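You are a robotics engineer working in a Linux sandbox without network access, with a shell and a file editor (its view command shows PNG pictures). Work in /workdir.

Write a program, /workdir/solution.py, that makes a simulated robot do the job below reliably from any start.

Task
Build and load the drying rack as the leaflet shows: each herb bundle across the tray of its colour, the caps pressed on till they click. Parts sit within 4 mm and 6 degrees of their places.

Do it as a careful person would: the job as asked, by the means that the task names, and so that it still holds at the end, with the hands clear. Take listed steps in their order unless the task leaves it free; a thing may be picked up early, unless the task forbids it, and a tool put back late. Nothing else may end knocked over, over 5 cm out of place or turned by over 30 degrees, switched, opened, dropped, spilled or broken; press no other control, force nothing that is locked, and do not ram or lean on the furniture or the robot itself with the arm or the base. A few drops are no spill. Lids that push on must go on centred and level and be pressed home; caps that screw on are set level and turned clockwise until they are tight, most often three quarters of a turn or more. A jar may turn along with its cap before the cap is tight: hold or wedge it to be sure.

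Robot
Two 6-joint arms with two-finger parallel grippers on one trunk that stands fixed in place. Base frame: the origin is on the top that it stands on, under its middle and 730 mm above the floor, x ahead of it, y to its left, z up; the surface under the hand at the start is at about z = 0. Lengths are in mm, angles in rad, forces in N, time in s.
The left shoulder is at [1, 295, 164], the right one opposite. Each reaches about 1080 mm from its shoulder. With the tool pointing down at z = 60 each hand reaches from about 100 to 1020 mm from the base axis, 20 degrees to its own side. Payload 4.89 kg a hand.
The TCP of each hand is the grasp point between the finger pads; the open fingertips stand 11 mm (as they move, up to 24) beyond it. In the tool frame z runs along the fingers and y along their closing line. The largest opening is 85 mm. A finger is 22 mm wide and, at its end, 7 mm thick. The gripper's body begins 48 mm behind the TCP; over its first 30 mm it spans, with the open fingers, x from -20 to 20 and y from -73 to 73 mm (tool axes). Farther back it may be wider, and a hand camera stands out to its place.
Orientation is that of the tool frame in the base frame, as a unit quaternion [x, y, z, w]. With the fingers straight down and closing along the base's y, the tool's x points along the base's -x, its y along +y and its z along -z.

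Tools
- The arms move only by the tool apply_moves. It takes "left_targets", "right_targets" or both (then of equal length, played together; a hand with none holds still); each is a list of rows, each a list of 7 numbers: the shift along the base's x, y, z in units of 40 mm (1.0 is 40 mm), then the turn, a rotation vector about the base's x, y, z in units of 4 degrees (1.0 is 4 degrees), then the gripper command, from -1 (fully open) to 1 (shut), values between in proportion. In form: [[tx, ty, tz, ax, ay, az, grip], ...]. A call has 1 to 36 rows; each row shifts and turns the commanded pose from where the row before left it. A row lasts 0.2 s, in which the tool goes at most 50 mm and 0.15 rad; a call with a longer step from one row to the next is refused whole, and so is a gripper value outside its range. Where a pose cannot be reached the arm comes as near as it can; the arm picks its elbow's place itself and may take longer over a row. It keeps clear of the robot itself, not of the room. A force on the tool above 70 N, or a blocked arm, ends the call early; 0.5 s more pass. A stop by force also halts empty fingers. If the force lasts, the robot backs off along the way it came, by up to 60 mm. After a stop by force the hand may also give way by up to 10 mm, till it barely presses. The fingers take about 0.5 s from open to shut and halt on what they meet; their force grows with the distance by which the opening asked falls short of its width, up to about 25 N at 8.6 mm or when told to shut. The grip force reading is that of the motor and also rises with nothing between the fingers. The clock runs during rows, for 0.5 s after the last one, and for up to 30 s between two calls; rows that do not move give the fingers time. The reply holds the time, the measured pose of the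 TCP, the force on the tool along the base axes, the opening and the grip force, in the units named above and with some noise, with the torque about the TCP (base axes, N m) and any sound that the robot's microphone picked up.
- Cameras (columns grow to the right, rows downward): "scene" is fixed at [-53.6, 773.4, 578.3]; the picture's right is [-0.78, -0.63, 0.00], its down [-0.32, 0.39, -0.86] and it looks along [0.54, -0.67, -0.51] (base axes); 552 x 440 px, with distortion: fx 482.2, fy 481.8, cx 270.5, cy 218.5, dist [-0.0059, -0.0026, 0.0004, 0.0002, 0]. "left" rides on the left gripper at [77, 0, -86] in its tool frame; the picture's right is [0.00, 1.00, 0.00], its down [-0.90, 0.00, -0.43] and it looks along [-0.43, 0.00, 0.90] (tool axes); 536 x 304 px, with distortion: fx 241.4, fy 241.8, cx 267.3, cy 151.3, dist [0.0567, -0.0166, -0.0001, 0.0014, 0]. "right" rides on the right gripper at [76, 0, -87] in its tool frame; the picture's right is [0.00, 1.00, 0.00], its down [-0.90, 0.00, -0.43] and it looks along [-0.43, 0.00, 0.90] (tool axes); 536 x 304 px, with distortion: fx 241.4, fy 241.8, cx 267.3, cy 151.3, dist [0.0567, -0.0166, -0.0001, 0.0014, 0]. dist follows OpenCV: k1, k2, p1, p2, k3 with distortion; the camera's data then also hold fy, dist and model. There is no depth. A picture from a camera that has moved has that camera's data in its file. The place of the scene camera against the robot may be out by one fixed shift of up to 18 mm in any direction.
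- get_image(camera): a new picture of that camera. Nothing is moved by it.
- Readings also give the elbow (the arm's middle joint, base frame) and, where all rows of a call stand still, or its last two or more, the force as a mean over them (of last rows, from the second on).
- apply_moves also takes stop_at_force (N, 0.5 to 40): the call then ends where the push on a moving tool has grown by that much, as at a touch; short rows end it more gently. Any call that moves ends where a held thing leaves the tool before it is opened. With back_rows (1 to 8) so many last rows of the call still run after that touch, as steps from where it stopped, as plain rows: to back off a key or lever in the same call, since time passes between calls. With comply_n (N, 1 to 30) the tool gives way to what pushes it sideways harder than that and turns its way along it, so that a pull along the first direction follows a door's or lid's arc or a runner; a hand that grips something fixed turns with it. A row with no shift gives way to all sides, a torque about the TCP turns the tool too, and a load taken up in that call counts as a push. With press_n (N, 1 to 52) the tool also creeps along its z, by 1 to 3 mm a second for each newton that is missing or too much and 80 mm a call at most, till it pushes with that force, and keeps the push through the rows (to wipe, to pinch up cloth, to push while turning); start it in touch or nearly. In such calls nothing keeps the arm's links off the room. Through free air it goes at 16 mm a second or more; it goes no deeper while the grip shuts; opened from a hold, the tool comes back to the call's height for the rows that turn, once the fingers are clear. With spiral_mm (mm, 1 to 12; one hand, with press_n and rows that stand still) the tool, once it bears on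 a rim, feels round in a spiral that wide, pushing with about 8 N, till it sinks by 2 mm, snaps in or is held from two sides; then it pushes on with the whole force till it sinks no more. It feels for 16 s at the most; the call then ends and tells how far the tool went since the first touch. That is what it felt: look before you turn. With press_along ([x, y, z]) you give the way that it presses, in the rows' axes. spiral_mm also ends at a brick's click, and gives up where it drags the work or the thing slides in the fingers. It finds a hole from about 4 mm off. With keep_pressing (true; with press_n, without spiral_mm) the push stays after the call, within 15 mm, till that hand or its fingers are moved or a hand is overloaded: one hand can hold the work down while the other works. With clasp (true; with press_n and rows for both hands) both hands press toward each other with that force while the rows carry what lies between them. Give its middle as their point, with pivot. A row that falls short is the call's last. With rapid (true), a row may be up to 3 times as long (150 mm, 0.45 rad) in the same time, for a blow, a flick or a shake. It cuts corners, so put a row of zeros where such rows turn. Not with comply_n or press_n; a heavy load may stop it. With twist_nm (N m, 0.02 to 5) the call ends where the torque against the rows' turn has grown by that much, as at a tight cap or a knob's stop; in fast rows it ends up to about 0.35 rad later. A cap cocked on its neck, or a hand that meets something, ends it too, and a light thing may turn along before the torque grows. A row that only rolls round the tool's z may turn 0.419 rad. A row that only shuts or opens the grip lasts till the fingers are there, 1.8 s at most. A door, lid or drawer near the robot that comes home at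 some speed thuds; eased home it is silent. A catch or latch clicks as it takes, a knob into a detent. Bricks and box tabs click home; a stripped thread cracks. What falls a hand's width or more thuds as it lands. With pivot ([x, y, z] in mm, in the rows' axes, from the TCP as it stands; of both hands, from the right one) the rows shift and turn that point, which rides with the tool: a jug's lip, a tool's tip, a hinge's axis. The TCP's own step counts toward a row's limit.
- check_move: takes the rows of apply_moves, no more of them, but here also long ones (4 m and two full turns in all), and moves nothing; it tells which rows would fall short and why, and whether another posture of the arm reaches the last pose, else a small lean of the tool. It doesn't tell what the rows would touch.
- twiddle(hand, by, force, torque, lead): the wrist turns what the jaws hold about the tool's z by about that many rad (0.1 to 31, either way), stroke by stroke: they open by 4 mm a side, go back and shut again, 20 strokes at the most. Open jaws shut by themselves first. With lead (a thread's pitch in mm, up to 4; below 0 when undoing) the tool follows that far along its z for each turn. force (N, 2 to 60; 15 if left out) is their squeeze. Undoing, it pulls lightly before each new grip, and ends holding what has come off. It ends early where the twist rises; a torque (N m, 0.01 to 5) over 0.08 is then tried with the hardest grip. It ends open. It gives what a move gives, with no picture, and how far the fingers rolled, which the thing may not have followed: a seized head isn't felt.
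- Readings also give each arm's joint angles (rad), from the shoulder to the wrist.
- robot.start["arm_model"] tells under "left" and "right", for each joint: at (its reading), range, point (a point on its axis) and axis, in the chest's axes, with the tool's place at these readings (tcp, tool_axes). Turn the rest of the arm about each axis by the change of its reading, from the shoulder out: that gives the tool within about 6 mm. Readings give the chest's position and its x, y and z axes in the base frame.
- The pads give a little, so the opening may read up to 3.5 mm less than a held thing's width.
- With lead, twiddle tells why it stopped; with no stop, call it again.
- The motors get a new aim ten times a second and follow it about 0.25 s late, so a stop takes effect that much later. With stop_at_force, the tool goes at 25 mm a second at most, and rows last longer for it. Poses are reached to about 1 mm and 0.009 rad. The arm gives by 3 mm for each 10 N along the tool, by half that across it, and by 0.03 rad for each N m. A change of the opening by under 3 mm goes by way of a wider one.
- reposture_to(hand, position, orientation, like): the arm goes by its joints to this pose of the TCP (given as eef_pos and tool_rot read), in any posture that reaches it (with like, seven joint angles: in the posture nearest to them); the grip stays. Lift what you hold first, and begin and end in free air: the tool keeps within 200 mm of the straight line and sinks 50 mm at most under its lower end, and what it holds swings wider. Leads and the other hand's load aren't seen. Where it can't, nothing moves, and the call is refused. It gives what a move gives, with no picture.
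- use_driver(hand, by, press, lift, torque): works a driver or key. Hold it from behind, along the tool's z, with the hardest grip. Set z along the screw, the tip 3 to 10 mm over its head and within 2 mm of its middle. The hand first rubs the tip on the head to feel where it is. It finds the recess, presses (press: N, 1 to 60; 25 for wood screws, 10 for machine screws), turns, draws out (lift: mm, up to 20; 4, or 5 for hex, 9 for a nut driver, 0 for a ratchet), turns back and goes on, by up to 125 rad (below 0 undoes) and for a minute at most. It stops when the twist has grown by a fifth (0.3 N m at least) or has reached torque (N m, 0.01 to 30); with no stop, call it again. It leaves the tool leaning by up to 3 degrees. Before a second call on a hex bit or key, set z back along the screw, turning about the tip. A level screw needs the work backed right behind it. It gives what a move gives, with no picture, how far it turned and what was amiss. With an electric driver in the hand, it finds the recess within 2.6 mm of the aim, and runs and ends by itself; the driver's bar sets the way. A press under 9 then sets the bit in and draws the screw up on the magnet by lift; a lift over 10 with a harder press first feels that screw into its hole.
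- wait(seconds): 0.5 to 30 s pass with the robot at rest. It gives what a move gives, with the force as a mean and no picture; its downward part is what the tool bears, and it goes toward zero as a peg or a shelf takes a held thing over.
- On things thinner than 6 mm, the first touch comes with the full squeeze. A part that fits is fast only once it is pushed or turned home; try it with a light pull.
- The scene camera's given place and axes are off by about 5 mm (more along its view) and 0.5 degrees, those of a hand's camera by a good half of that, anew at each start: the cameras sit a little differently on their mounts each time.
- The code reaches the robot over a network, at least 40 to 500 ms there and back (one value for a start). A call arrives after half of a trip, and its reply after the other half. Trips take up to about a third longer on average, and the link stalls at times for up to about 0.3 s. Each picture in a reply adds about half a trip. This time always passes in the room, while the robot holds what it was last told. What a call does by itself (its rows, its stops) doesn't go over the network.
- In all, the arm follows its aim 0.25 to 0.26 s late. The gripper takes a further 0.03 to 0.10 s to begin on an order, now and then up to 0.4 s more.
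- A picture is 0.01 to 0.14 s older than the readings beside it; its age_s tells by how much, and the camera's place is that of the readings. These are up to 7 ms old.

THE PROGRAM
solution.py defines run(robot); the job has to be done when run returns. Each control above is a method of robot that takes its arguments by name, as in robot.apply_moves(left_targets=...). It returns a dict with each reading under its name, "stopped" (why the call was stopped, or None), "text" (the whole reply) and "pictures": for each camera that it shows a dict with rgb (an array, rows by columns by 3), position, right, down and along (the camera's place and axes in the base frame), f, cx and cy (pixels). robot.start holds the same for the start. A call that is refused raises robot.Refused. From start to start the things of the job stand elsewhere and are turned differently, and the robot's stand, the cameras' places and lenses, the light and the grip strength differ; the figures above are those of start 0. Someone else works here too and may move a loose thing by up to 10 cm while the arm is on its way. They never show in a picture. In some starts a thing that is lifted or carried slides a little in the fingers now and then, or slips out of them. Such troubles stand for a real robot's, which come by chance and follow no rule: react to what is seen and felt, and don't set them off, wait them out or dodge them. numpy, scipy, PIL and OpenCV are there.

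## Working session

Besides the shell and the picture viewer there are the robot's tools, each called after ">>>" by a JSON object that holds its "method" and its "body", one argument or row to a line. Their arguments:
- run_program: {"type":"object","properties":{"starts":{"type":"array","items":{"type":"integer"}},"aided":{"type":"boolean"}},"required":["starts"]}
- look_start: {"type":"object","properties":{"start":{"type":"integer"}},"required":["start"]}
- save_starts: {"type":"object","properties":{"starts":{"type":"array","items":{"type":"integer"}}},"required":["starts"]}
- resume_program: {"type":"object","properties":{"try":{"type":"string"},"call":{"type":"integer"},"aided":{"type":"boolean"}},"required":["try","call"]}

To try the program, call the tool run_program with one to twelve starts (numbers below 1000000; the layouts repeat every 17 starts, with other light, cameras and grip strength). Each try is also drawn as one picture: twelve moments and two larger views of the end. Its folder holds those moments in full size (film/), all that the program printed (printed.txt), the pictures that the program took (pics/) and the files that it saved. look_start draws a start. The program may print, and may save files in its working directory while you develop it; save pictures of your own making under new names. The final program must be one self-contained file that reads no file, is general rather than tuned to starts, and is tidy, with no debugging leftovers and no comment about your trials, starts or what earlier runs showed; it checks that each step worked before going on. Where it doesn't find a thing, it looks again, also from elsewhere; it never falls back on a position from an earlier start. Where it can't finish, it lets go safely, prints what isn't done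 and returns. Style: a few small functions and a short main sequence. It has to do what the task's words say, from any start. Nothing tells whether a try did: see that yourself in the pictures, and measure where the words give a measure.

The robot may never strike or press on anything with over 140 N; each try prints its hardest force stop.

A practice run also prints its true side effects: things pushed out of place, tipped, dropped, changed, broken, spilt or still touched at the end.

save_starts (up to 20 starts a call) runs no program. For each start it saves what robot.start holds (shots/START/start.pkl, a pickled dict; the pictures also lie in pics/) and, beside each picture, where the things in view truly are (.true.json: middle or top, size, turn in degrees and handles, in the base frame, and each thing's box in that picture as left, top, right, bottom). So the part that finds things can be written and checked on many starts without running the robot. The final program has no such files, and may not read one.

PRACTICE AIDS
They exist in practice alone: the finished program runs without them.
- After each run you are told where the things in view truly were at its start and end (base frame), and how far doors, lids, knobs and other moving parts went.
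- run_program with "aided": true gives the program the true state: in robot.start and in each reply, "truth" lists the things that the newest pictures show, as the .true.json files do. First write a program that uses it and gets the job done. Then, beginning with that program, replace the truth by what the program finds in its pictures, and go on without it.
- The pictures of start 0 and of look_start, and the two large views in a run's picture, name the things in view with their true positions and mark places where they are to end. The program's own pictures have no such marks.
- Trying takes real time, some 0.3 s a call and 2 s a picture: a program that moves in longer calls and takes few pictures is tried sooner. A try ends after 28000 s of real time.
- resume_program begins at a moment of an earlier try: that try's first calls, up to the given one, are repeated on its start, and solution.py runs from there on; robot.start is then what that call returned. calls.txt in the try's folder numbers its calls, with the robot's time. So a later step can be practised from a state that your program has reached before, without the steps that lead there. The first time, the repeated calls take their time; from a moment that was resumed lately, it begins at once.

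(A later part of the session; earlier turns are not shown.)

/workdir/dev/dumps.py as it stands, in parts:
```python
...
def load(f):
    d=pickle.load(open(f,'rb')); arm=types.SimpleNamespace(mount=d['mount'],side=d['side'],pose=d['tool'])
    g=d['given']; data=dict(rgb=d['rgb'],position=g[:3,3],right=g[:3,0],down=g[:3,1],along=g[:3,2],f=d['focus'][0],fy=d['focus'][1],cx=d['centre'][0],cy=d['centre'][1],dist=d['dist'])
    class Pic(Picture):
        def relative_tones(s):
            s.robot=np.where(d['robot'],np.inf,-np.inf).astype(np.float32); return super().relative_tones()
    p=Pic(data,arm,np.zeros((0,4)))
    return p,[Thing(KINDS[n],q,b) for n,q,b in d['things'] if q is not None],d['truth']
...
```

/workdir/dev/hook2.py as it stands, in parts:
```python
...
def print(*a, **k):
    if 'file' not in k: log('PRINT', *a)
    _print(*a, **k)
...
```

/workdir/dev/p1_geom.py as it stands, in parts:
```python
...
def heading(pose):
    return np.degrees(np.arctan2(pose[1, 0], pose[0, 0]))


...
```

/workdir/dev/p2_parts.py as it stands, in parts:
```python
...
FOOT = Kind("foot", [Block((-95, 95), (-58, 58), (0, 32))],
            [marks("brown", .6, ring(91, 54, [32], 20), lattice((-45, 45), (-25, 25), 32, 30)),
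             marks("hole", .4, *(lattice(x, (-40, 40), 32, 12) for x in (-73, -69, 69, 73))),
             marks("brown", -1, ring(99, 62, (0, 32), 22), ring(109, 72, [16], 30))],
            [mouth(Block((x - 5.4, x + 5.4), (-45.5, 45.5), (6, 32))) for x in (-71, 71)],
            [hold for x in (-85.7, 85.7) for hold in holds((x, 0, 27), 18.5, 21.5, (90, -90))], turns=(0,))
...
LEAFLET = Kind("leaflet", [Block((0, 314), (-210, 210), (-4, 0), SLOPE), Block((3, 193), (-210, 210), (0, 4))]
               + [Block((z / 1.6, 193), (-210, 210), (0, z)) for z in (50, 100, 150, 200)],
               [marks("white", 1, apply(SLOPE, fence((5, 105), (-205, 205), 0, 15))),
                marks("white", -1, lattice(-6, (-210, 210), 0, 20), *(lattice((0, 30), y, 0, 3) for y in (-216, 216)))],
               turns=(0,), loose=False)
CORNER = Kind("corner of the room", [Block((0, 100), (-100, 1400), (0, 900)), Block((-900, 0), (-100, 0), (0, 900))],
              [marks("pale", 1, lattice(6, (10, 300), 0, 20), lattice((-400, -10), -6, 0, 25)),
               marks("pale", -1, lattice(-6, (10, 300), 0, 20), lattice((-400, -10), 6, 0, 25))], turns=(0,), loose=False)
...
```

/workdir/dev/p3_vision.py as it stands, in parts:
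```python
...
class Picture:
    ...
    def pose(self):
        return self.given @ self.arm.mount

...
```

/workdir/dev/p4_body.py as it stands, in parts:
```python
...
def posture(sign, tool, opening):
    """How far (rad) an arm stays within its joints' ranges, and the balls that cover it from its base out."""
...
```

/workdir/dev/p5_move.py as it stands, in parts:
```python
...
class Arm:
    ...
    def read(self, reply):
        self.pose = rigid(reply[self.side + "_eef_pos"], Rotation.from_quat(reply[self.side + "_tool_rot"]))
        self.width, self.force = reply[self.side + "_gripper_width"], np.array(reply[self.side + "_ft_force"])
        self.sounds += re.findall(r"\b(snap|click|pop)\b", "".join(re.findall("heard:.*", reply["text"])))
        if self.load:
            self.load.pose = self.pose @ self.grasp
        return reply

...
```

View /workdir/runs/014_start0/film.png

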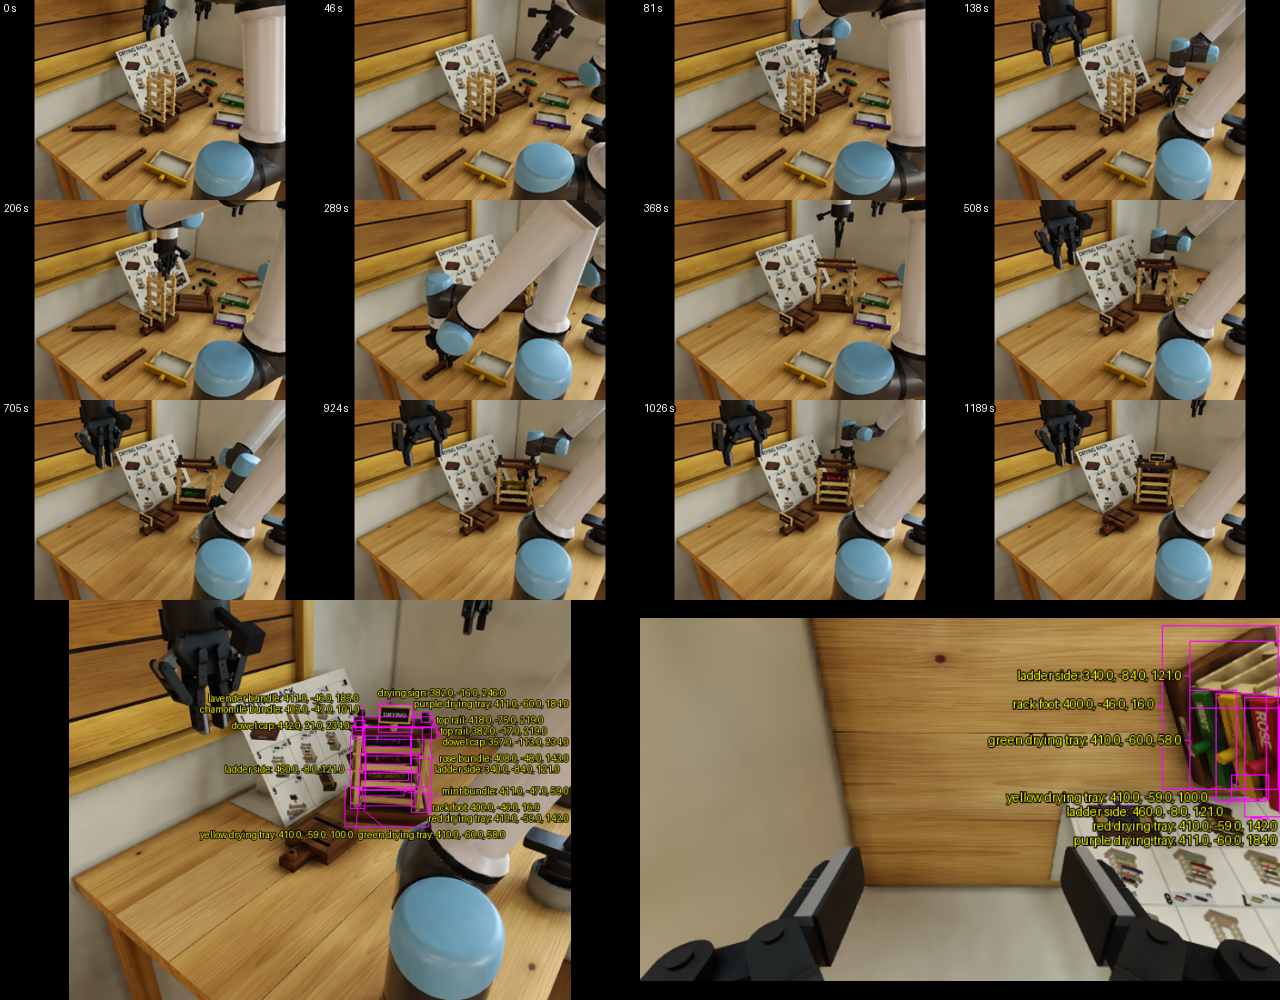

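```bash
cd /workdir/runs; echo ---1; grep -v STATE 014_start1/log.txt | cut -c1-200 | awk 'NR>17' | tail -22; echo ---3; grep -v STATE 014_start3/log.txt | cut -c1-200 | awk 'NR>17'; echo ---4;  grep -v STATE 014_start4/log.txt | cut -c1-200 | awk 'NR>40' | grep -v 'rack 0\|touch 6\|snap'
```

```text
---1
[167 307s]   find cap 1 OK [0.75, 0.71] 0.61 [ 530.4 -464.4    0.    92.7] err [1.4 0.6 0. ] yaw -29.3 truetilt 0 d011_find
[172 314s]   grasp cap right [  0.    0.   27.5 180.    0.  180. ] w 17.4
[179 323s]   rack 0.53 [ 1.2  1.1 -0.3] err [ 2.2 -0.2 -0. ] yaw -0.8 truetilt 0 
[179 323s]   load 0.37 [-0.8 -0.  -0.5 -0.   0.  -0. ] err [-0.2 -0.  -0.7] yaw -26.3 truetilt 0 w 17.4 d012_load
[181 326s]   touch 3 True [  71.7   33.9  225.7 -179.5    0.2    0.4] [-0.6 -0.1  0.7] 17.4
[182 327s]    reply: heard: snap
[182 327s]   touch 6 True [  71.5   34.3  224.6 -179.5    0.2    0.3] [-0.7  0.1 -1.3] 17.4
[189 341s]   find cap 1 OK [0.83, 0.75] 0.6 [ 363.3 -463.8    0.   130.1] err [ 1.3 -0.8  0. ] yaw 86.1 truetilt 0 d013_find
[194 348s]   grasp cap right [  0.    0.   27.5 -30.    0.  180. ] w 17.7
[199 357s]   rack 0.5 [-0.9 -0.7  0.3] err [ 1.2  0.6 -0. ] yaw -0.6 truetilt 0 
[199 357s]   load 0.62 [-0.1  0.  -0.3  0.   0.1  0. ] err [-0.1 -0.3 -0.1] yaw 87.3 truetilt 1 w 17.7 d014_load
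[201 360s]   touch 3 True [ -71.4  -34.   226.3 -149.6    0.    -0.3] [-0.6 -0.3  1.4] 17.7
[202 361s]    reply: heard: snap
[202 361s]   touch 6 True [ -71.2  -34.4  225.3 -149.6    0.    -0.3] [ 0.3  0.2 -1. ] 17.7
[208 373s]   find cap 1 NO [0.68, 0.5] 0.45 [ 499.3 -100.4    0.  -132.5] err [  73.3   61.6 -225. ] yaw -84.5 truetilt 0 d015_find
[208 373s] PRINT Trying again: the cap is not where it was
[236 410s]   find cap 8 NO  0.25  
[264 454s]   find cap 8 NO  0.51  
[292 496s]   find cap 8 NO  0.4  
[320 540s]   find cap 8 NO  0.18  
[320 540s] PRINT Not finished: not found: cap
[320 540s] real time 879.946282863617
---3
[63 123s]   find ladder side 1 OK  0.68 [437.5 173.    6.   90.1] err [-0.5 -0.  -0.5] yaw 0.1 truetilt 0 d001_find
[73 135s]   grasp ladder side left [  0.    0.  206.5 -90.    0.  180. ] w 10.1
[79 148s]   rack 0.72 [-0.1 -0.   0.1] err [-0.4  0.3 -0. ] yaw 0.0 truetilt 0 
[79 148s]   load 0.74 [ 0.2  0.5 -1.3  0.1  0.  -0. ] err [-0.3  1.3 -1.2] yaw -0.4 truetilt 0 w 9.6 d002_load
[81 152s]   touch 3 True [-70.7  -0.5   5.   -0.3  -0.2  -0. ] [0.4 0.2 0.5] 9.6
[82 153s]   touch 6 True [-71.2  -0.5   5.   -0.3   0.   -0. ] [-0.7  0.2  0.7] 9.6
[88 160s]   find ladder side 1 OK  0.7 [438.7 236.7   6.   89.9] err [ 0.7 -0.3 -0.5] yaw -0.1 truetilt 0 d003_find
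[95 170s]   grasp ladder side left [   0.     0.   206.5   90.     0.  -180. ] w 10.0
[98 174s]    reply: stopped in row 11 (left hand): the held thing left the tool; the commanded pose is now the measured one
[98 174s] PRINT Trying again: the ladder side slipped out of the fingers
[128 214s] Traceback (most recent call last):
  File "solution.py", line 1326, in persist
    return step(scene, *arguments)
  File "solution.py", line 1206, in mount
    carry(scene, thing, plan)
    ~~~~~^^^^^^^^^^^^^^^^^^^^
  File "solution.py", line 1035, in carry
    scene.go(plan.arm, plan.way[0] @ plan.hold.pose)
    ~~~~~~~~^^^^^^^^^^^^^^^^^^^^^^^^^^^^^^^^^^^^^^^^
  File "solution.py", line 811, in go
    self.travel(arm, goal)
    ~~~~~~~~~~~^^^^^^^^^^^
  File "solution.py", line 802, in travel
    return arm.move(route)
           ~~~~~~~~^^^^^^^
  File "solution.py", line 696, in move
    reply = self.follow(poses[:-1] + line([self.aim, *poses][-2], poses[-1], 12) + poses[-1:])
  File "solution.py", line 689, in follow
    raise Failed(f"the {fallen.kind.name} slipped out of the fingers")
<run_path>.Failed: the ladder side slipped out of the fingers

During handling of the above exception, another exception occurred:

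Traceback (most recent call last):
  File "solution.py", line 1456, in run
    try: _run(Spy(robot))
         ~~~~^^^^^^^^^^^^
  File "solution.py", line 1343, in run
    persist(scene, mount, kind, seat)
    ~~~~~~~^^^^^^^^^^^^^^^^^^^^^^^^^^
  File "solution.py", line 1420, in outer
    r = inner(*a, **k)
  File "solution.py", line 1332, in persist
    scene.survey_again()
    ~~~~~~~~~~~~~~~~~~^^
  File "solution.py", line 926, in survey_again
    self.find_lost(pictures)
    ~~~~~~~~~~~~~~^^^^^^^^^^
  File "solution.py", line 878, in find_lost
    if self.find(thing, pictures) and thing.kind is HOLDER:
       ~~~~~~~~~^^^^^^^^^^^^^^^^^
  File "solution.py", line 1420, in outer
    r = inner(*a, **k)
  File "solution.py", line 853, in find
    thing.pose = Evidence(pictures, self.besides(thing) + self.mirages + rejected).search(thing.kind, *self.table())
                 ~~~~~~~~~~~~~~~~~~~~~~~~~~~~~~~~~~~~~~~~~~~~~~~~~~~~~~~~~~~~~~~~~~~~~~~~^^^^^^^^^^^^^^^^^^^^^^^^^^^
  File "solution.py", line 458, in search
    own = kind.marks[(kind.marks[:, 3] == kind.marks[0, 3]) & (kind.marks[:, 4] > 0)]
                                          ~~~~~~~~~~^^^^^^
IndexError: index 0 is out of bounds for axis 0 with size 0

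[128 214s] real time 322.7107594013214
---4
[164 304s]   find cap 1 OK [0.77, 0.62] 0.61 [ 565.3 -459.2    0.   109.3] err [ 0.3 -0.2 -0. ] yaw -53.7 truetilt 0 d009_find
[173 316s]   grasp cap right [  4.2  -2.4  29.3 150.  -12.  180. ] w 18.0
[181 329s]   load 0.5 [ 0.4 -0.2 -0.   0.   0.1  0. ] err [ 0.   0.6 -0.7] yaw -53.1 truetilt 0 w 18.0 d010_load
[183 332s]   touch 3 True [ -70.8   33.7  226.2 -150.     0.1    0.2] [-0.9 -0.1  0.9] 18.0
[190 346s]   find cap 1 OK [0.83, 0.62] 0.69 [ 614.1 -283.5    0.  -143.4] err [1.1 0.5 0. ] yaw 42.6 truetilt 0 d011_find
[198 357s]   grasp cap right [  0.    0.   27.5 -90.    0.  180. ] w 18.2
[204 366s]   load 0.56 [-0.1  0.  -0.1  0.   0.   0.1] err [ 0.  -0.6 -0.6] yaw 41.5 truetilt 2 w 18.2 d012_load
[206 369s]   touch 3 True [ 70.7  34.4 226.3 -89.9   0.    0.1] [-0.7  0.1  2.5] 18.2
[213 383s]   find cap 1 OK [0.85, 0.75] 0.72 [ 518.3 -351.1    0.   147.6] err [ 0.3 -0.1 -0. ] yaw -82.4 truetilt 0 d013_find
[218 391s]   grasp cap right [  0.    0.   27.5 120.    0.  180. ] w 17.7
[223 400s]   load 0.64 [ 0.1 -0.3  0.1  0.   0.1  0.2] err [ 0.6 -0.4  0.2] yaw -82.6 truetilt 0 w 17.7 d014_load
[225 403s]   touch 3 True [ -70.6  -33.9  226.9 -120.4   -0.    -0.1] [0.2 0.9 0.7] 17.7
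[232 415s]   find cap 1 OK [0.67, 0.79] 0.79 [ 428.6 -114.     0.  -103.6] err [0.6 0.  0. ] yaw -1.6 truetilt 0 d015_find
[243 429s] PRINT Trying again: the fingers did not get the cap
[272 473s]   find cap 8 NO [-0.02, 1.0] 0.26 [ 428.6 -114.     0.  -103.6] err [  -7.4  -74.  -225. ] yaw -65.6 truetilt 0 
[272 473s]   find cap 8 OK [0.72, 1.0] 0.86 [ 341.2 -105.4    0.  -145. ] err [ -94.8  -65.4 -225. ] yaw 73.0 truetilt 0 
[277 489s]   find cap 1 OK [0.78, 0.79] 0.78 [ 341.2 -105.2    0.  -144.8] err [ -94.8  -65.2 -225. ] yaw 73.2 truetilt 0 d016_find
[282 497s]   grasp cap right [  4.2   2.4  29.3  30.   12.  180. ] w 17.9
[289 506s]   load 0.6 [ 0.3  0.3 -0.  -0.  -0.2  0.1] err [-66.9  -4.5  24. ] yaw -78.5 truetilt 0 w 17.9 d017_load
[292 510s]   touch 3 True [ 71.  -33.5 231.2 -29.9  -0.2   0. ] [-0.4 -0.5  1.4] 17.9
[295 513s]   touch 3 True [ 70.7 -33.7 226.2 -29.9  -0.2   0. ] [-0.7  0.2  1.7] 17.9
[302 529s]   find green tray 1 OK [0.85, 0.97] 0.31 [ 148.7 -207.7    0.    41.4] err [ 0.7  0.3 -0. ] yaw 0.4 truetilt 0 d018_find
[309 539s]   grasp green tray right [ 61.   12.1  31.5 -90.  -15.  180. ] w 6.1
[316 552s]   touch 3 False [428.3  47.2   0.5  25.2   0.1  -0.2] [ 0.  -0.2  0.8] 6.1
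[322 559s]   find mint bundle 1 OK [0.95, 1.0] 0.31 [ 537.3 -256.6    0.  -175.7] err [ 0.3  0.4 -0.5] yaw 0.3 truetilt 0 d019_find
[329 569s]   grasp mint bundle right [  0.    0.   26.5  -0.    0.  180. ] w 32.1
[333 574s]   find green tray 1 OK [0.6, 0.7] 0.25 [ 474.1 -394.4    0.   -61.3] err [ 2.1  0.6 -0. ] yaw -0.3 truetilt 0 d020_find
[336 580s]   touch 3 True [ 423.3   59.7    3.6 -154.8   -0.1    0.2] [ 0.7 -0.4  1.4] 32.1
[342 585s]   find green tray 1 OK [0.5, 0.98] 0.24 [ 474.1 -394.8    0.   -61.5] err [ 2.1  0.2 -0. ] yaw -0.5 truetilt 0 d021_find
[342 585s]   find mint bundle 1 OK [0.93, 1.0] 0.24 [ 484.1 -388.4    3.   119.2] err [ 1.1  0.6 -1.5] yaw 0.2 truetilt 0 d022_find
[347 599s]    reply: the right forearm leant on something, up to 13 N
[348 599s]   find green tray 1 OK [0.95, 0.82] 0.34 [ 473.1 -394.8    0.   -61.3] err [1.1 0.2 0. ] yaw -0.3 truetilt 0 d024_find
[349 601s]    reply: the right forearm leant on something, up to 37 N | hardest press of base, trunk or arm so far: 37 N
[350 602s]    reply: the right forearm leant on something, up to 76 N | hardest press of base, trunk or arm so far: 75 N | stops so far: 1 | stopped in row 2 (right hand): the arm was blocked (forearm
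[350 602s] PRINT Trying again: the right arm did not get through: stopped in row 2 (right hand): the arm was blocked (forearm on something outside); the commanded pose is now the measured one
[351 604s]    reply: hardest press of base, trunk or arm so far: 75 N | stops so far: 1
[352 605s]    reply: hardest press of base, trunk or arm so far: 75 N | stops so far: 1
[354 610s]    reply: hardest press of base, trunk or arm so far: 75 N | stops so far: 1
[357 614s]    reply: hardest press of base, trunk or arm so far: 75 N | stops so far: 1
[360 617s]    reply: hardest press of base, trunk or arm so far: 75 N | stops so far: 1
[363 621s]    reply: hardest press of base, trunk or arm so far: 75 N | stops so far: 1
[366 628s]    reply: hardest press of base, trunk or arm so far: 75 N | stops so far: 1
[368 631s]    reply: hardest press of base, trunk or arm so far: 75 N | stops so far: 1
[371 635s]    reply: hardest press of base, trunk or arm so far: 75 N | stops so far: 1
[374 638s]    reply: hardest press of base, trunk or arm so far: 75 N | stops so far: 1
[377 642s]    reply: hardest press of base, trunk or arm so far: 75 N | stops so far: 1
[380 650s]    reply: hardest press of base, trunk or arm so far: 75 N | stops so far: 1
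[382 657s]    reply: hardest press of base, trunk or arm so far: 75 N | stops so far: 1
[385 665s]    reply: the right forearm leant on something, up to 75 N | hardest press of base, trunk or arm so far: 75 N | stops so far: 2 | stopped in row 31 (right hand): the arm was blocked (forear
[385 665s] PRINT Trying again: the right arm did not get through: stopped in row 31 (right hand): the arm was blocked (forearm on something outside); the commanded pose is now the measured one
[386 667s]    reply: hardest press of base, trunk or arm so far: 75 N | stops so far: 2
[388 671s]    reply: hardest press of base, trunk or arm so far: 75 N | stops so far: 2
[391 675s]    reply: hardest press of base, trunk or arm so far: 75 N | stops so far: 2
[394 679s]    reply: hardest press of base, trunk or arm so far: 75 N | stops so far: 2
[397 682s]    reply: hardest press of base, trunk or arm so far: 75 N | stops so far: 2
[400 690s]    reply: hardest press of base, trunk or arm so far: 75 N | stops so far: 2
[402 692s]    reply: hardest press of base, trunk or arm so far: 75 N | stops so far: 2
[405 696s]    reply: hardest press of base, trunk or arm so far: 75 N | stops so far: 2
[408 700s]    reply: hardest press of base, trunk or arm so far: 75 N | stops so far: 2
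[411 704s]    reply: hardest press of base, trunk or arm so far: 75 N | stops so far: 2
[414 712s]    reply: hardest press of base, trunk or arm so far: 75 N | stops so far: 2
[416 719s]    reply: hardest press of base, trunk or arm so far: 75 N | stops so far: 2
[419 726s]    reply: the right forearm leant on something, up to 38 N | hardest press of base, trunk or arm so far: 75 N | stops so far: 2
[420 726s]   find green tray 1 OK [0.94, 0.83] 0.36 [ 473.1 -394.8    0.   -61.4] err [ 1.1  0.2 -0. ] yaw -0.4 truetilt 0 d027_find
[421 728s]    reply: the right forearm leant on something, up to 51 N | hardest press of base, trunk or arm so far: 75 N | stops so far: 2
[422 730s]    reply: the right forearm leant on something, up to 78 N | hardest press of base, trunk or arm so far: 77 N | stops so far: 3 | stopped in row 2 (right hand): the arm was blocked (forearm
[422 730s] PRINT Trying again: the right arm did not get through: stopped in row 2 (right hand): the arm was blocked (forearm on something outside); the commanded pose is now the measured one
[423 731s]    reply: hardest press of base, trunk or arm so far: 77 N | stops so far: 3
[424 732s]    reply: hardest press of base, trunk or arm so far: 77 N | stops so far: 3
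[426 737s]    reply: hardest press of base, trunk or arm so far: 77 N | stops so far: 3
[429 741s]    reply: hardest press of base, trunk or arm so far: 77 N | stops so far: 3
[432 744s]    reply: hardest press of base, trunk or arm so far: 77 N | stops so far: 3
[435 748s]    reply: hardest press of base, trunk or arm so far: 77 N | stops so far: 3
[438 755s]    reply: hardest press of base, trunk or arm so far: 77 N | stops so far: 3
[440 758s]    reply: hardest press of base, trunk or arm so far: 77 N | stops so far: 3
[443 762s]    reply: hardest press of base, trunk or arm so far: 77 N | stops so far: 3
[446 766s]    reply: hardest press of base, trunk or arm so far: 77 N | stops so far: 3
[449 770s]    reply: hardest press of base, trunk or arm so far: 77 N | stops so far: 3
[452 778s]    reply: hardest press of base, trunk or arm so far: 77 N | stops so far: 3
[454 785s]    reply: hardest press of base, trunk or arm so far: 77 N | stops so far: 3
[457 792s]    reply: the right forearm leant on something, up to 41 N | hardest press of base, trunk or arm so far: 77 N | stops so far: 3
[458 792s]   find green tray 1 OK [0.95, 0.82] 0.36 [ 472.6 -394.1    0.   -61.5] err [ 0.6  0.9 -0. ] yaw -0.5 truetilt 0 d029_find
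[459 794s]    reply: the right forearm leant on something, up to 62 N | hardest press of base, trunk or arm so far: 77 N | stops so far: 3
[460 796s]    reply: the right forearm leant on something, up to 80 N | hardest press of base, trunk or arm so far: 79 N | stops so far: 4 | stopped in row 2 (right hand): the arm was blocked (forearm
[460 796s] PRINT Not finished: the right arm did not get through: stopped in row 2 (right hand): the arm was blocked (forearm on something outside); the commanded pose is now the measured one
[460 796s] real time 1244.0989995002747
```

View /workdir/runs/014_start3/film.png

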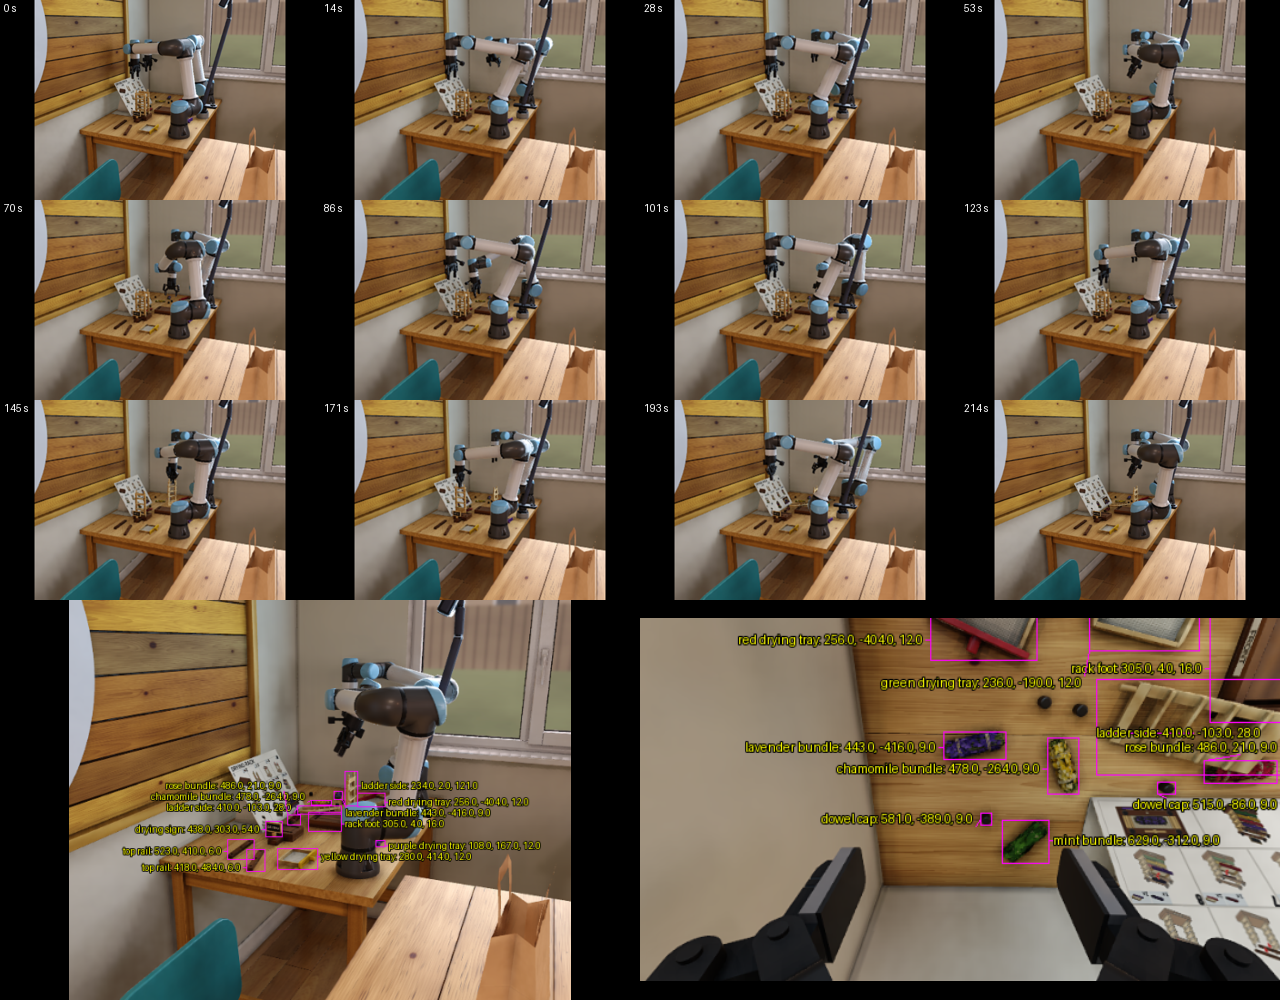

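View /workdir/runs/014_start4/film.png

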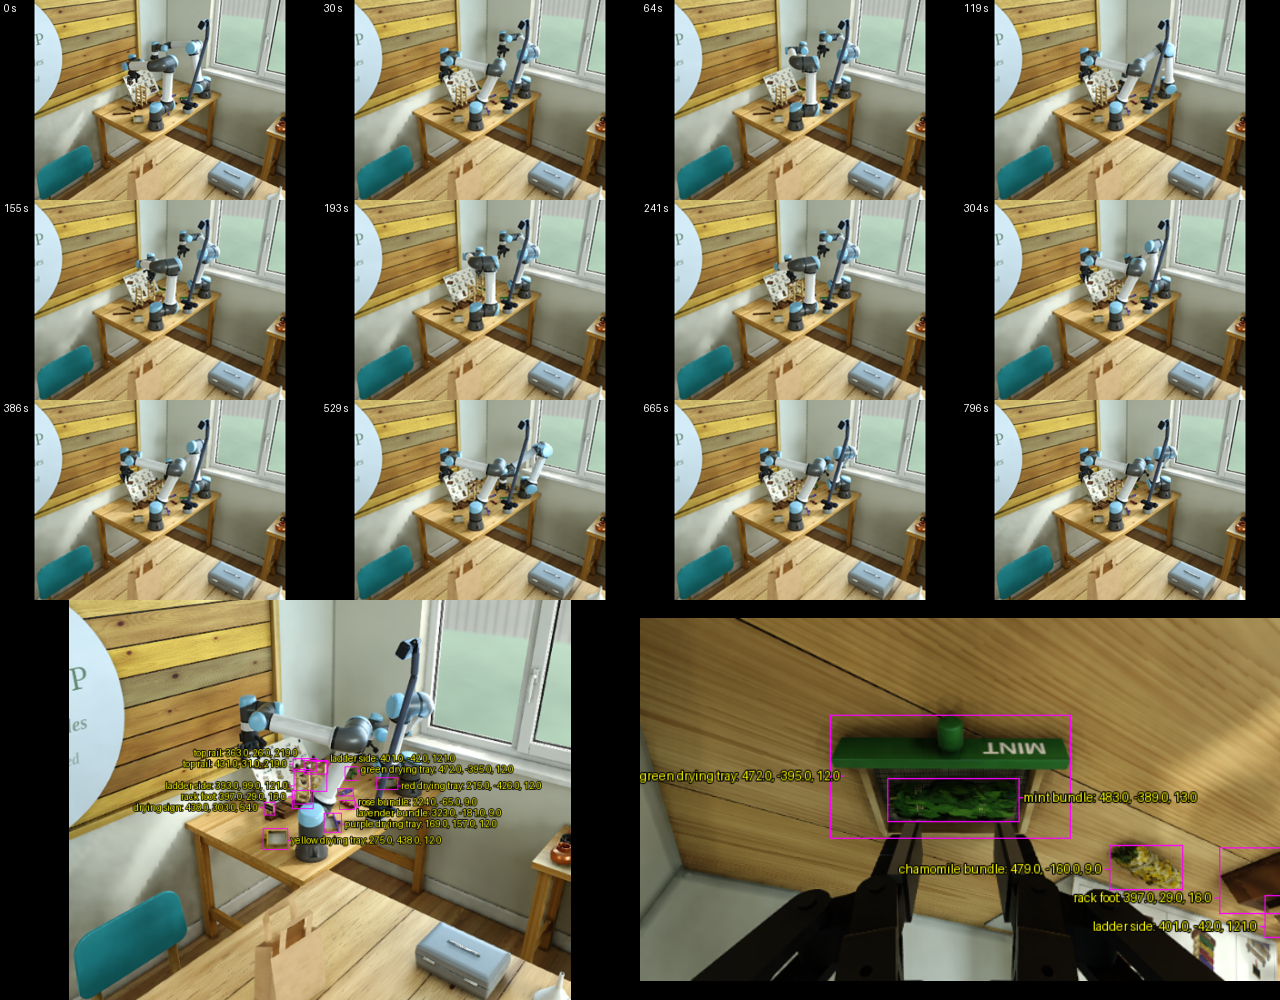

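View /workdir/runs/014_start1/d015_find.jpg

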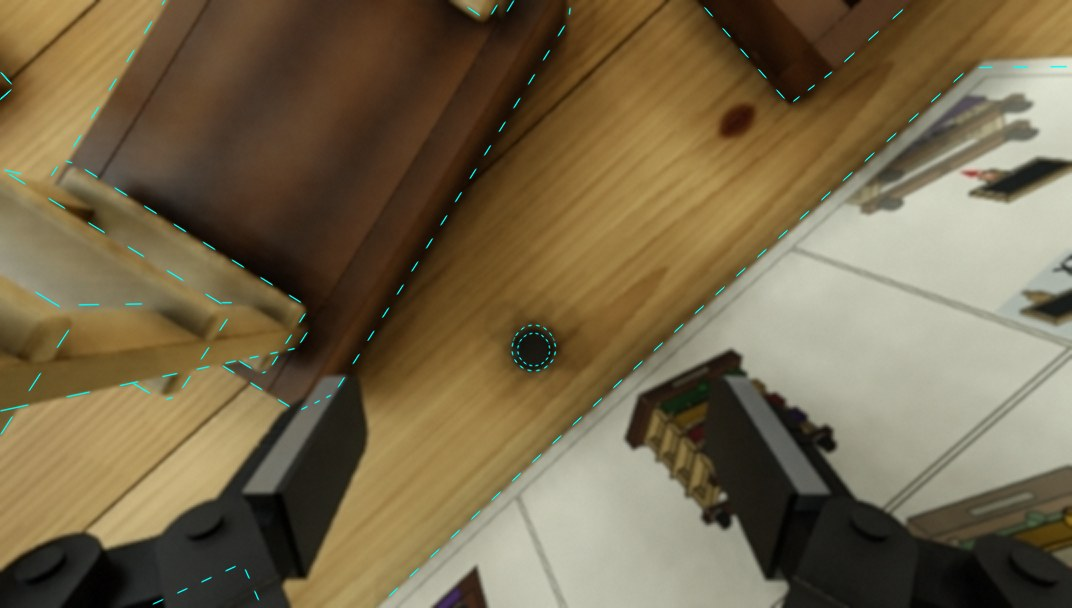

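```bash
cd /workdir/runs; sed -n '345,352p' 014_start4/calls.txt | cut -c1-300; grep -n 'red tray\|touch0' 014_start13/log.txt | cut -c1-200; grep -h 'touch0' 014*/log.txt | cut -c1-200; grep 'yellow\|chamo' 014_start11/log.txt | grep -v STATE | cut -c1-170
```

```text
345 591.9 s get_image
346 592.2 s check_move
347 599.0 s apply_moves
348 599.2 s get_image
349 600.6 s apply_moves
350 602.4 s apply_moves
351 603.8 s apply_moves
352 605.1 s apply_moves
3:[30 46s]   find red tray 8 OK [0.72, 1.0] 0.22 [ 239.9 -508.     0.  -126.8] err [ 0.9 -0.  -0. ] yaw 0.2 truetilt 0 
123:[433 783s]   find red tray 1 OK [0.9, 0.84] 0.2 [ 240.7 -507.     0.  -126.2] err [ 1.7  1.  -0. ] yaw 0.8 truetilt 0 d038_find
124:[441 794s]   grasp red tray right [  0.   55.   29.5  -0.    0.  180. ] w 5.8
128:[467 835s]   find red tray 1 OK [0.62, 0.7] 0.21 [ 464.2 -429.6    0.  -122.5] err [ 1.2 -0.6  0. ] yaw -0.5 truetilt 0 d040_find
130:[476 847s]   find red tray 1 OK [0.51, 0.98] 0.19 [ 464.2 -429.4    0.  -122.6] err [ 1.2 -0.4  0. ] yaw -0.6 truetilt 0 d041_find
133:[482 861s]   find red tray 1 OK [0.96, 0.82] 0.33 [ 464.8 -428.4    0.  -122.4] err [1.8 0.6 0. ] yaw -0.4 truetilt 0 d044_find
134:[485 866s]   touch0 5 True [ 1.2 -1.5 15.1] [ 0.  -0.3  1.4] 33.6
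135:[485 866s] PRINT Trying again: the fingers met something at the red tray
137:[521 929s]   find red tray 1 OK [0.96, 0.82] 0.36 [ 465.  -429.     0.  -122.3] err [ 2.  0. -0.] yaw -0.3 truetilt 0 d046_find
138:[531 942s]   grasp red tray right [  -0.   -57.3   27.7  -90.    18.  -180. ] w 15.8
143:[544 967s]   find red tray 1 OK [0.71, 0.6] 0.35 [ 417.9  -51.3  131.  -177.4] err [-1.1  1.7  1. ] yaw 0.6 truetilt 0 d049_find
[485 866s]   touch0 5 True [ 1.2 -1.5 15.1] [ 0.  -0.3  1.4] 33.6
[30 46s]   find yellow tray 8 OK [0.64, 1.0] 0.37 [264.3 239.2   0.  175.3] err [0.3 0.2 0. ] yaw 0.3 truetilt 0 
[30 46s]   find chamomile bundle 8 OK [0.82, 1.0] 0.24 [ 396.3 -293.9    0.    10. ] err [ 0.3  0.1 -0.5] yaw -0.0 truetilt 0 
[320 611s]   find yellow tray 1 OK [0.77, 1.0] 0.45 [264.8 239.3   0.  175.4] err [ 0.8  0.3 -0. ] yaw 0.4 truetilt 0 d027_find
[327 621s]   grasp yellow tray left [-61.    6.   29.5 -90.    0.  180. ] w 6.0
[339 645s]   find chamomile bundle 1 OK [0.72, 1.0] 0.45 [ 398.5 -293.9    0.    10.2] err [ 2.5  0.1 -0.5] yaw 0.2 truetilt 0 d028_find
[345 654s]   grasp chamomile bundle right [  0.    0.   26.5 180.    0.  180. ] w 32.3
[350 668s]   find yellow tray 1 NO [0.14, 0.74] 0.34 [ 453.   320.5    0.  -177. ] err [1.  0.5 0. ] yaw -0.0 truetilt 0 d029_find
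[350 668s] PRINT Trying again: the yellow tray is not where it was
[395 745s]   find chamomile bundle 1 OK [0.63, 1.0] 0.28 [ 398.4 -294.2    0.    10.2] err [ 2.4  0.8 -0.5] yaw 0.2 truetilt 0 d030_find
[403 757s]   grasp chamomile bundle right [  0.    0.   26.5 180.    0.  180. ] w 32.0
[408 769s]   find yellow tray 1 NO [0.16, 0.75] 0.35 [ 452.6  320.1    0.  -177. ] err [0.6 0.1 0. ] yaw -0.0 truetilt 0 d031_find
[408 769s] PRINT Trying again: the yellow tray is not where it was
[449 842s]   find chamomile bundle 1 OK [0.73, 1.0] 0.27 [ 398.1 -294.8    0.    10.3] err [ 2.1  0.2 -0.5] yaw 0.3 truetilt 0 d032_find
[454 850s]   grasp chamomile bundle right [  0.    0.   26.5 180.    0.  180. ] w 32.2
[459 862s]   find yellow tray 1 NO [0.15, 0.75] 0.35 [ 452.4  320.1    0.  -177. ] err [0.4 0.1 0. ] yaw 0.0 truetilt 0 d033_find
[459 862s] PRINT Trying again: the yellow tray is not where it was
[501 941s]   find chamomile bundle 1 OK [0.68, 1.0] 0.28 [ 398.2 -295.1    0.    10.5] err [ 2.2 -0.1 -0.5] yaw 0.5 truetilt 0 d034_find
[508 951s]   grasp chamomile bundle right [  0.    0.   26.5 180.    0.  180. ] w 32.0
[513 964s]   find yellow tray 1 NO [0.19, 0.75] 0.34 [ 452.6  320.     0.  -177. ] err [ 0.6 -0.   0. ] yaw 0.0 truetilt 0 d035_find
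[513 964s] PRINT Not finished: the yellow tray is not where it was
```

```bash
cd /workdir/dev; cat off.py | head -50; cat > /tmp/a.py <<'EOF'
exec(open('/workdir/dev/dumps.py').read())
p,th,T=load('/workdir/runs/014_start4/d024_find.pkl')
for t in th:
    if t.kind in (CORNER,LEAFLET,FOOT): print(t.kind.name,t.pose[:3,3],heading(t.pose))
print(p.tool)
s,b=posture(-1,p.tool,85)
print(s); print(b[:37])
EOF
python3 /tmp/a.py; for k in $(seq 0 16); do python3 - <<EOF
import pickle
d=dict(pickle.load(open('/tmp/det$k.pkl','rb')))
print($k,d['corner of the room'][:2,3].round(),end='; ')
EOF
done
```

```text
import pickle,glob,sys,time,types
sys.path.insert(0,'/workdir/dev')
for f in ('p1_geom','p2_parts','p3_vision','p4_body'): exec(open(f'/workdir/dev/{f}.py').read())
from lay import truth
def survey(k):
    run=glob.glob(f'/workdir/runs/00[78]_start{k}')[0]; out=[]
    for h,sg in(('r',-1),('l',1)):
        arm=types.SimpleNamespace(mount=np.eye(4),table_tone=None,side=h)
        for i in range(4):
            d,p,R,_,_=pickle.load(open(f'{run}/{h}s{i}.pkl','rb')); arm.pose=rigid(p,Rotation.from_matrix(R))
            balls=np.vstack([posture(sg,arm.pose,85)[1],posture(-sg,frame(430,-sg*430,360)@DOWN,85)[1]])
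            out.append(Picture(d,arm,balls))
    return out
PCOL=np.array([(120,170,210),(80,120,150),(190,230,250),(65,25,5),(30,60,110),(-30,-60,-110),(90,90,90),(0,170,0),(0,230,255),(0,0,230),(200,0,140)])
def classes(p):
    im=(p.shares@PCOL).clip(0,255).astype(np.uint8); im[p.robot>0]//=2; return im
def overlay(p,things,f=2,others=()):
    im=cv2.resize(p.rgb[...,::-1],None,fx=f,fy=f,interpolation=cv2.INTER_CUBIC); S=Solids([*things,*others])
    for t in things:
        if t.kind is CORNER: continue
        m,s=edge_points(t,p,S)
        for a,b in zip(p.project(apply(t.pose,m-s*.25)),p.project(apply(t.pose,m+s*.25))):
            if abs(a).max()<1000 and abs(b).max()<1000: cv2.line(im,tuple((((a+.5)*f-.5)*16).astype(int)),tuple((((b+.5)*f-.5)*16).astype(int)),(255,255,0),1,cv2.LINE_AA,4)
    return im
def sheet(ims,cols,out='/tmp/a.png'):
    h=max(i.shape[0] for i in ims); w=max(i.shape[1] for i in ims)
    ims=[np.pad(i,((0,h-i.shape[0]),(0,w-i.shape[1]),(0,0))) for i in ims]
    while len(ims)%cols: ims.append(ims[0]*0)
    cv2.imwrite(out,np.vstack([np.hstack(ims[i:i+cols]) for i in range(0,len(ims),cols)]))
NAME={'foot':'rack foot','top rail':'top rail','cap':'dowel cap','sign':'drying sign','ladder side':'ladder side'}
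def err(t,T):
    n=NAME.get(t.kind.name,t.kind.name.replace(' tray',' drying tray'))
    if t.kind is HOLDER: return np.r_[t.pose[:2,3]-(438,T[1]['centre'][1]-32),heading(t.pose)]
    if t.kind is LEAFLET: return np.r_[t.pose[:2,3]-(535.5,T[1]['centre'][1]-232),heading(t.pose)]
    if t.kind is CORNER: return np.r_[t.pose[:2,3]-(745,T[1]['centre'][1]-832),heading(t.pose)]
    c=[u for u in T if u['name']==n]
    if not c: return None
    u=min(c,key=lambda u:norm(t.pose[:2,3]-u['centre'][:2])); per=360 if 'tray' in n else 180
    e=np.r_[t.pose[:2,3]-u['centre'][:2],0 if t.kind is CAP else (heading(t.pose)-u['yaw']+per/2)%per-per/2]
    return None if t.kind is CAP and len(c)<4 and norm(e)>15 else e
corner of the room [ 750.1 -596.8    0. ] 0.07141092420215209
leaflet [535.7   6.1   0. ] 0.085858237922319
foot [398.3  28.6   0. ] -86.45920567481812
[[  -0.8   -0.5    0.3  423.1]
 [  -0.4    0.9    0.2 -422.1]
 [  -0.4    0.    -0.9  100.4]
 [   0.     0.     0.     1. ]]
0.17794911886885378
[[  60.  -420.     0.    76. ]
 [  60.  -420.    82.    76. ]
 [  60.  -420.   164.    76. ]
 [  60.  -420.   164.    66. ]
 [ 101.6 -364.9  164.    66. ]
 [ 143.1 -309.9  164.    66. ]
 [ 143.1 -309.9  164.    62. ]
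 [ 130.6 -300.4  208.5   62. ]
 [ 118.1 -291.   253.1   62. ]
 [ 105.6 -281.5  297.6   62. ]
 [  93.1 -272.1  342.2   62. ]
 [  80.6 -262.6  386.7   62. ]
 [  68.1 -253.2  431.3   62. ]
 [  55.6 -243.7  475.8   62. ]
 [  43.  -234.3  520.4   62. ]
 [  30.5 -224.9  564.9   62. ]
 [  30.5 -224.9  564.9   64. ]
 [  -8.6 -276.7  564.9   64. ]
 [ -47.8 -328.6  564.9   64. ]
 [ -47.8 -328.6  564.9   50. ]
 [ -18.5 -351.3  532.9   50. ]
 [  10.8 -374.1  500.8   50. ]
 [  40.1 -396.8  468.8   50. ]
 [  69.3 -419.5  436.7   50. ]
 [  98.6 -442.3  404.7   50. ]
 [ 127.9 -465.   372.6   50. ]
 [ 157.2 -487.7  340.6   50. ]
 [ 186.5 -510.5  308.5   50. ]
 [ 186.5 -510.5  308.5   50. ]
 [ 221.7 -455.6  307.7   50. ]
 [ 256.9 -400.8  306.9   50. ]
 [ 256.9 -400.8  306.9   50. ]
 [ 305.  -437.   316.8   50. ]
 [ 353.  -473.3  326.7   50. ]
 [ 353.  -473.3  326.7   48. ]
 [ 359.8 -463.4  293.3   48. ]
 [ 366.6 -453.4  259.9   48. ]]
0 [ 750. -646.]; 1 [ 747. -695.]; 2 [ 749. -600.]; 3 [ 745. -597.]; 4 [ 746. -592.]; 5 [ 748. -694.]; 6 [ 750. -698.]; 7 [ 746. -598.]; 8 [ 744. -594.]; 9 [ 748. -696.]; 10 [ 750. -600.]; 11 [ 743. -698.]; 12 [ 749. -598.]; 13 [ 749. -696.]; 14 [ 745. -696.]; 15 [ 746. -699.]; 16 [ 746. -647.]; 
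```

```bash
cd /workdir/runs/014_start4; ls film pics | head -40; python3 -c "
import cv2,glob
f=sorted(glob.glob('film/*'))
print(f)
"
```

```text
film:
00_0s.png
01_30s.png
02_64s.png
03_119s.png
04_155s.png
05_193s.png
06_241s.png
07_304s.png
08_386s.png
09_529s.png
10_665s.png
11_796s.png

pics:
000_left.json
000_left.png
000_right.json
000_right.png
000_scene.json
000_scene.png
008_right.json
008_right.png
012_right.json
012_right.png
015_right.json
015_right.png
019_right.json
019_right.png
025_left.json
025_left.png
029_left.json
029_left.png
032_left.json
032_left.png
036_left.json
036_left.png
042_left.json
042_left.png
047_left.json
['film/00_0s.png', 'film/01_30s.png', 'film/02_64s.png', 'film/03_119s.png', 'film/04_155s.png', 'film/05_193s.png', 'film/06_241s.png', 'film/07_304s.png', 'film/08_386s.png', 'film/09_529s.png', 'film/10_665s.png', 'film/11_796s.png']
```

```bash
cd /workdir; python3 - <<'EOF'
import cv2,numpy as np,json
ims=[]
for k in (3,4,7,8,10,12):
    import glob
    f=glob.glob(f'shots/{k}/pics/*scene.png')[0]; im=cv2.imread(f); j=json.load(open(f.replace('.png','.json')))
    print(k,im.shape,np.round(j['position']))
    ims.append(cv2.resize(im,(552,440)))
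cv2.imwrite('/tmp/a.png',np.vstack([np.hstack(ims[:3]),np.hstack(ims[3:])]))
im=cv2.imread('runs/014_start4/film/11_796s.png'); print(im.shape); cv2.imwrite('/tmp/b.png',cv2.resize(im,None,fx=2,fy=2,interpolation=cv2.INTER_CUBIC))
EOF
```

```text
3 (440, 552, 3) [-462. 2050.  743.]
4 (440, 552, 3) [-1321.  2018.  1338.]
7 (440, 552, 3) [-84.  -4. 827.]
8 (440, 552, 3) [   7.    7. 1129.]
10 (440, 552, 3) [  62.   95. 1169.]
12 (440, 552, 3) [-350. 1469.  898.]
(400, 640, 3)
```

View /tmp/a.png

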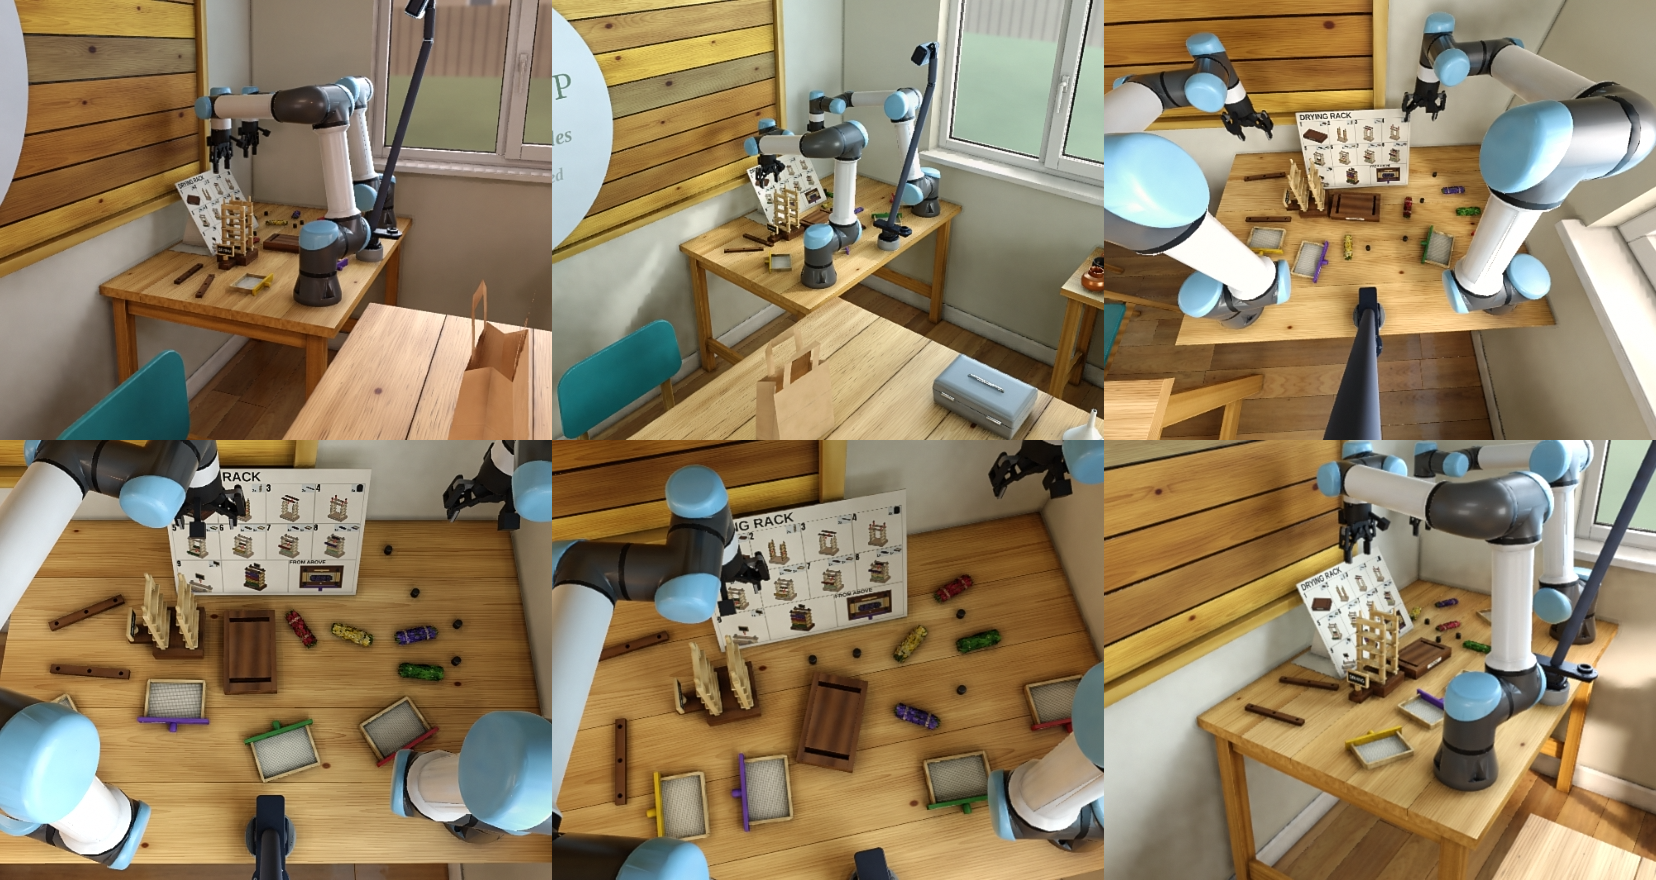

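```bash
cd /workdir; python3 - <<'EOF'
import cv2,numpy as np,json,glob
ims=[]
for k,(x0,y0) in ((3,(340,110)),(4,(330,100)),(7,(402,180))):
    f=glob.glob(f'shots/{k}/pics/*scene.png')[0]; im=cv2.imread(f)
    c=cv2.resize(im[y0:y0+120,x0:x0+150],None,fx=4,fy=4,interpolation=cv2.INTER_CUBIC); ims.append(c)
cv2.imwrite('/tmp/a.png',np.hstack(ims))
print(json.load(open(f.replace('.png','.json'))))
EOF
```

```text
{'position': [-84.5, -3.6, 827.3], 'right': [-0.047, -0.9989, 0.0], 'down': [-0.8754, 0.0412, -0.4816], 'along': [0.4811, -0.0226, -0.8764], 'f': 233.5, 'cx': 270.5, 'cy': 218.5, 'fy': 233.3, 'dist': [-0.0059, -0.0026, 0.0004, 0.0002, 0], 'model': 'radial', 'age_s': 0.051}
```

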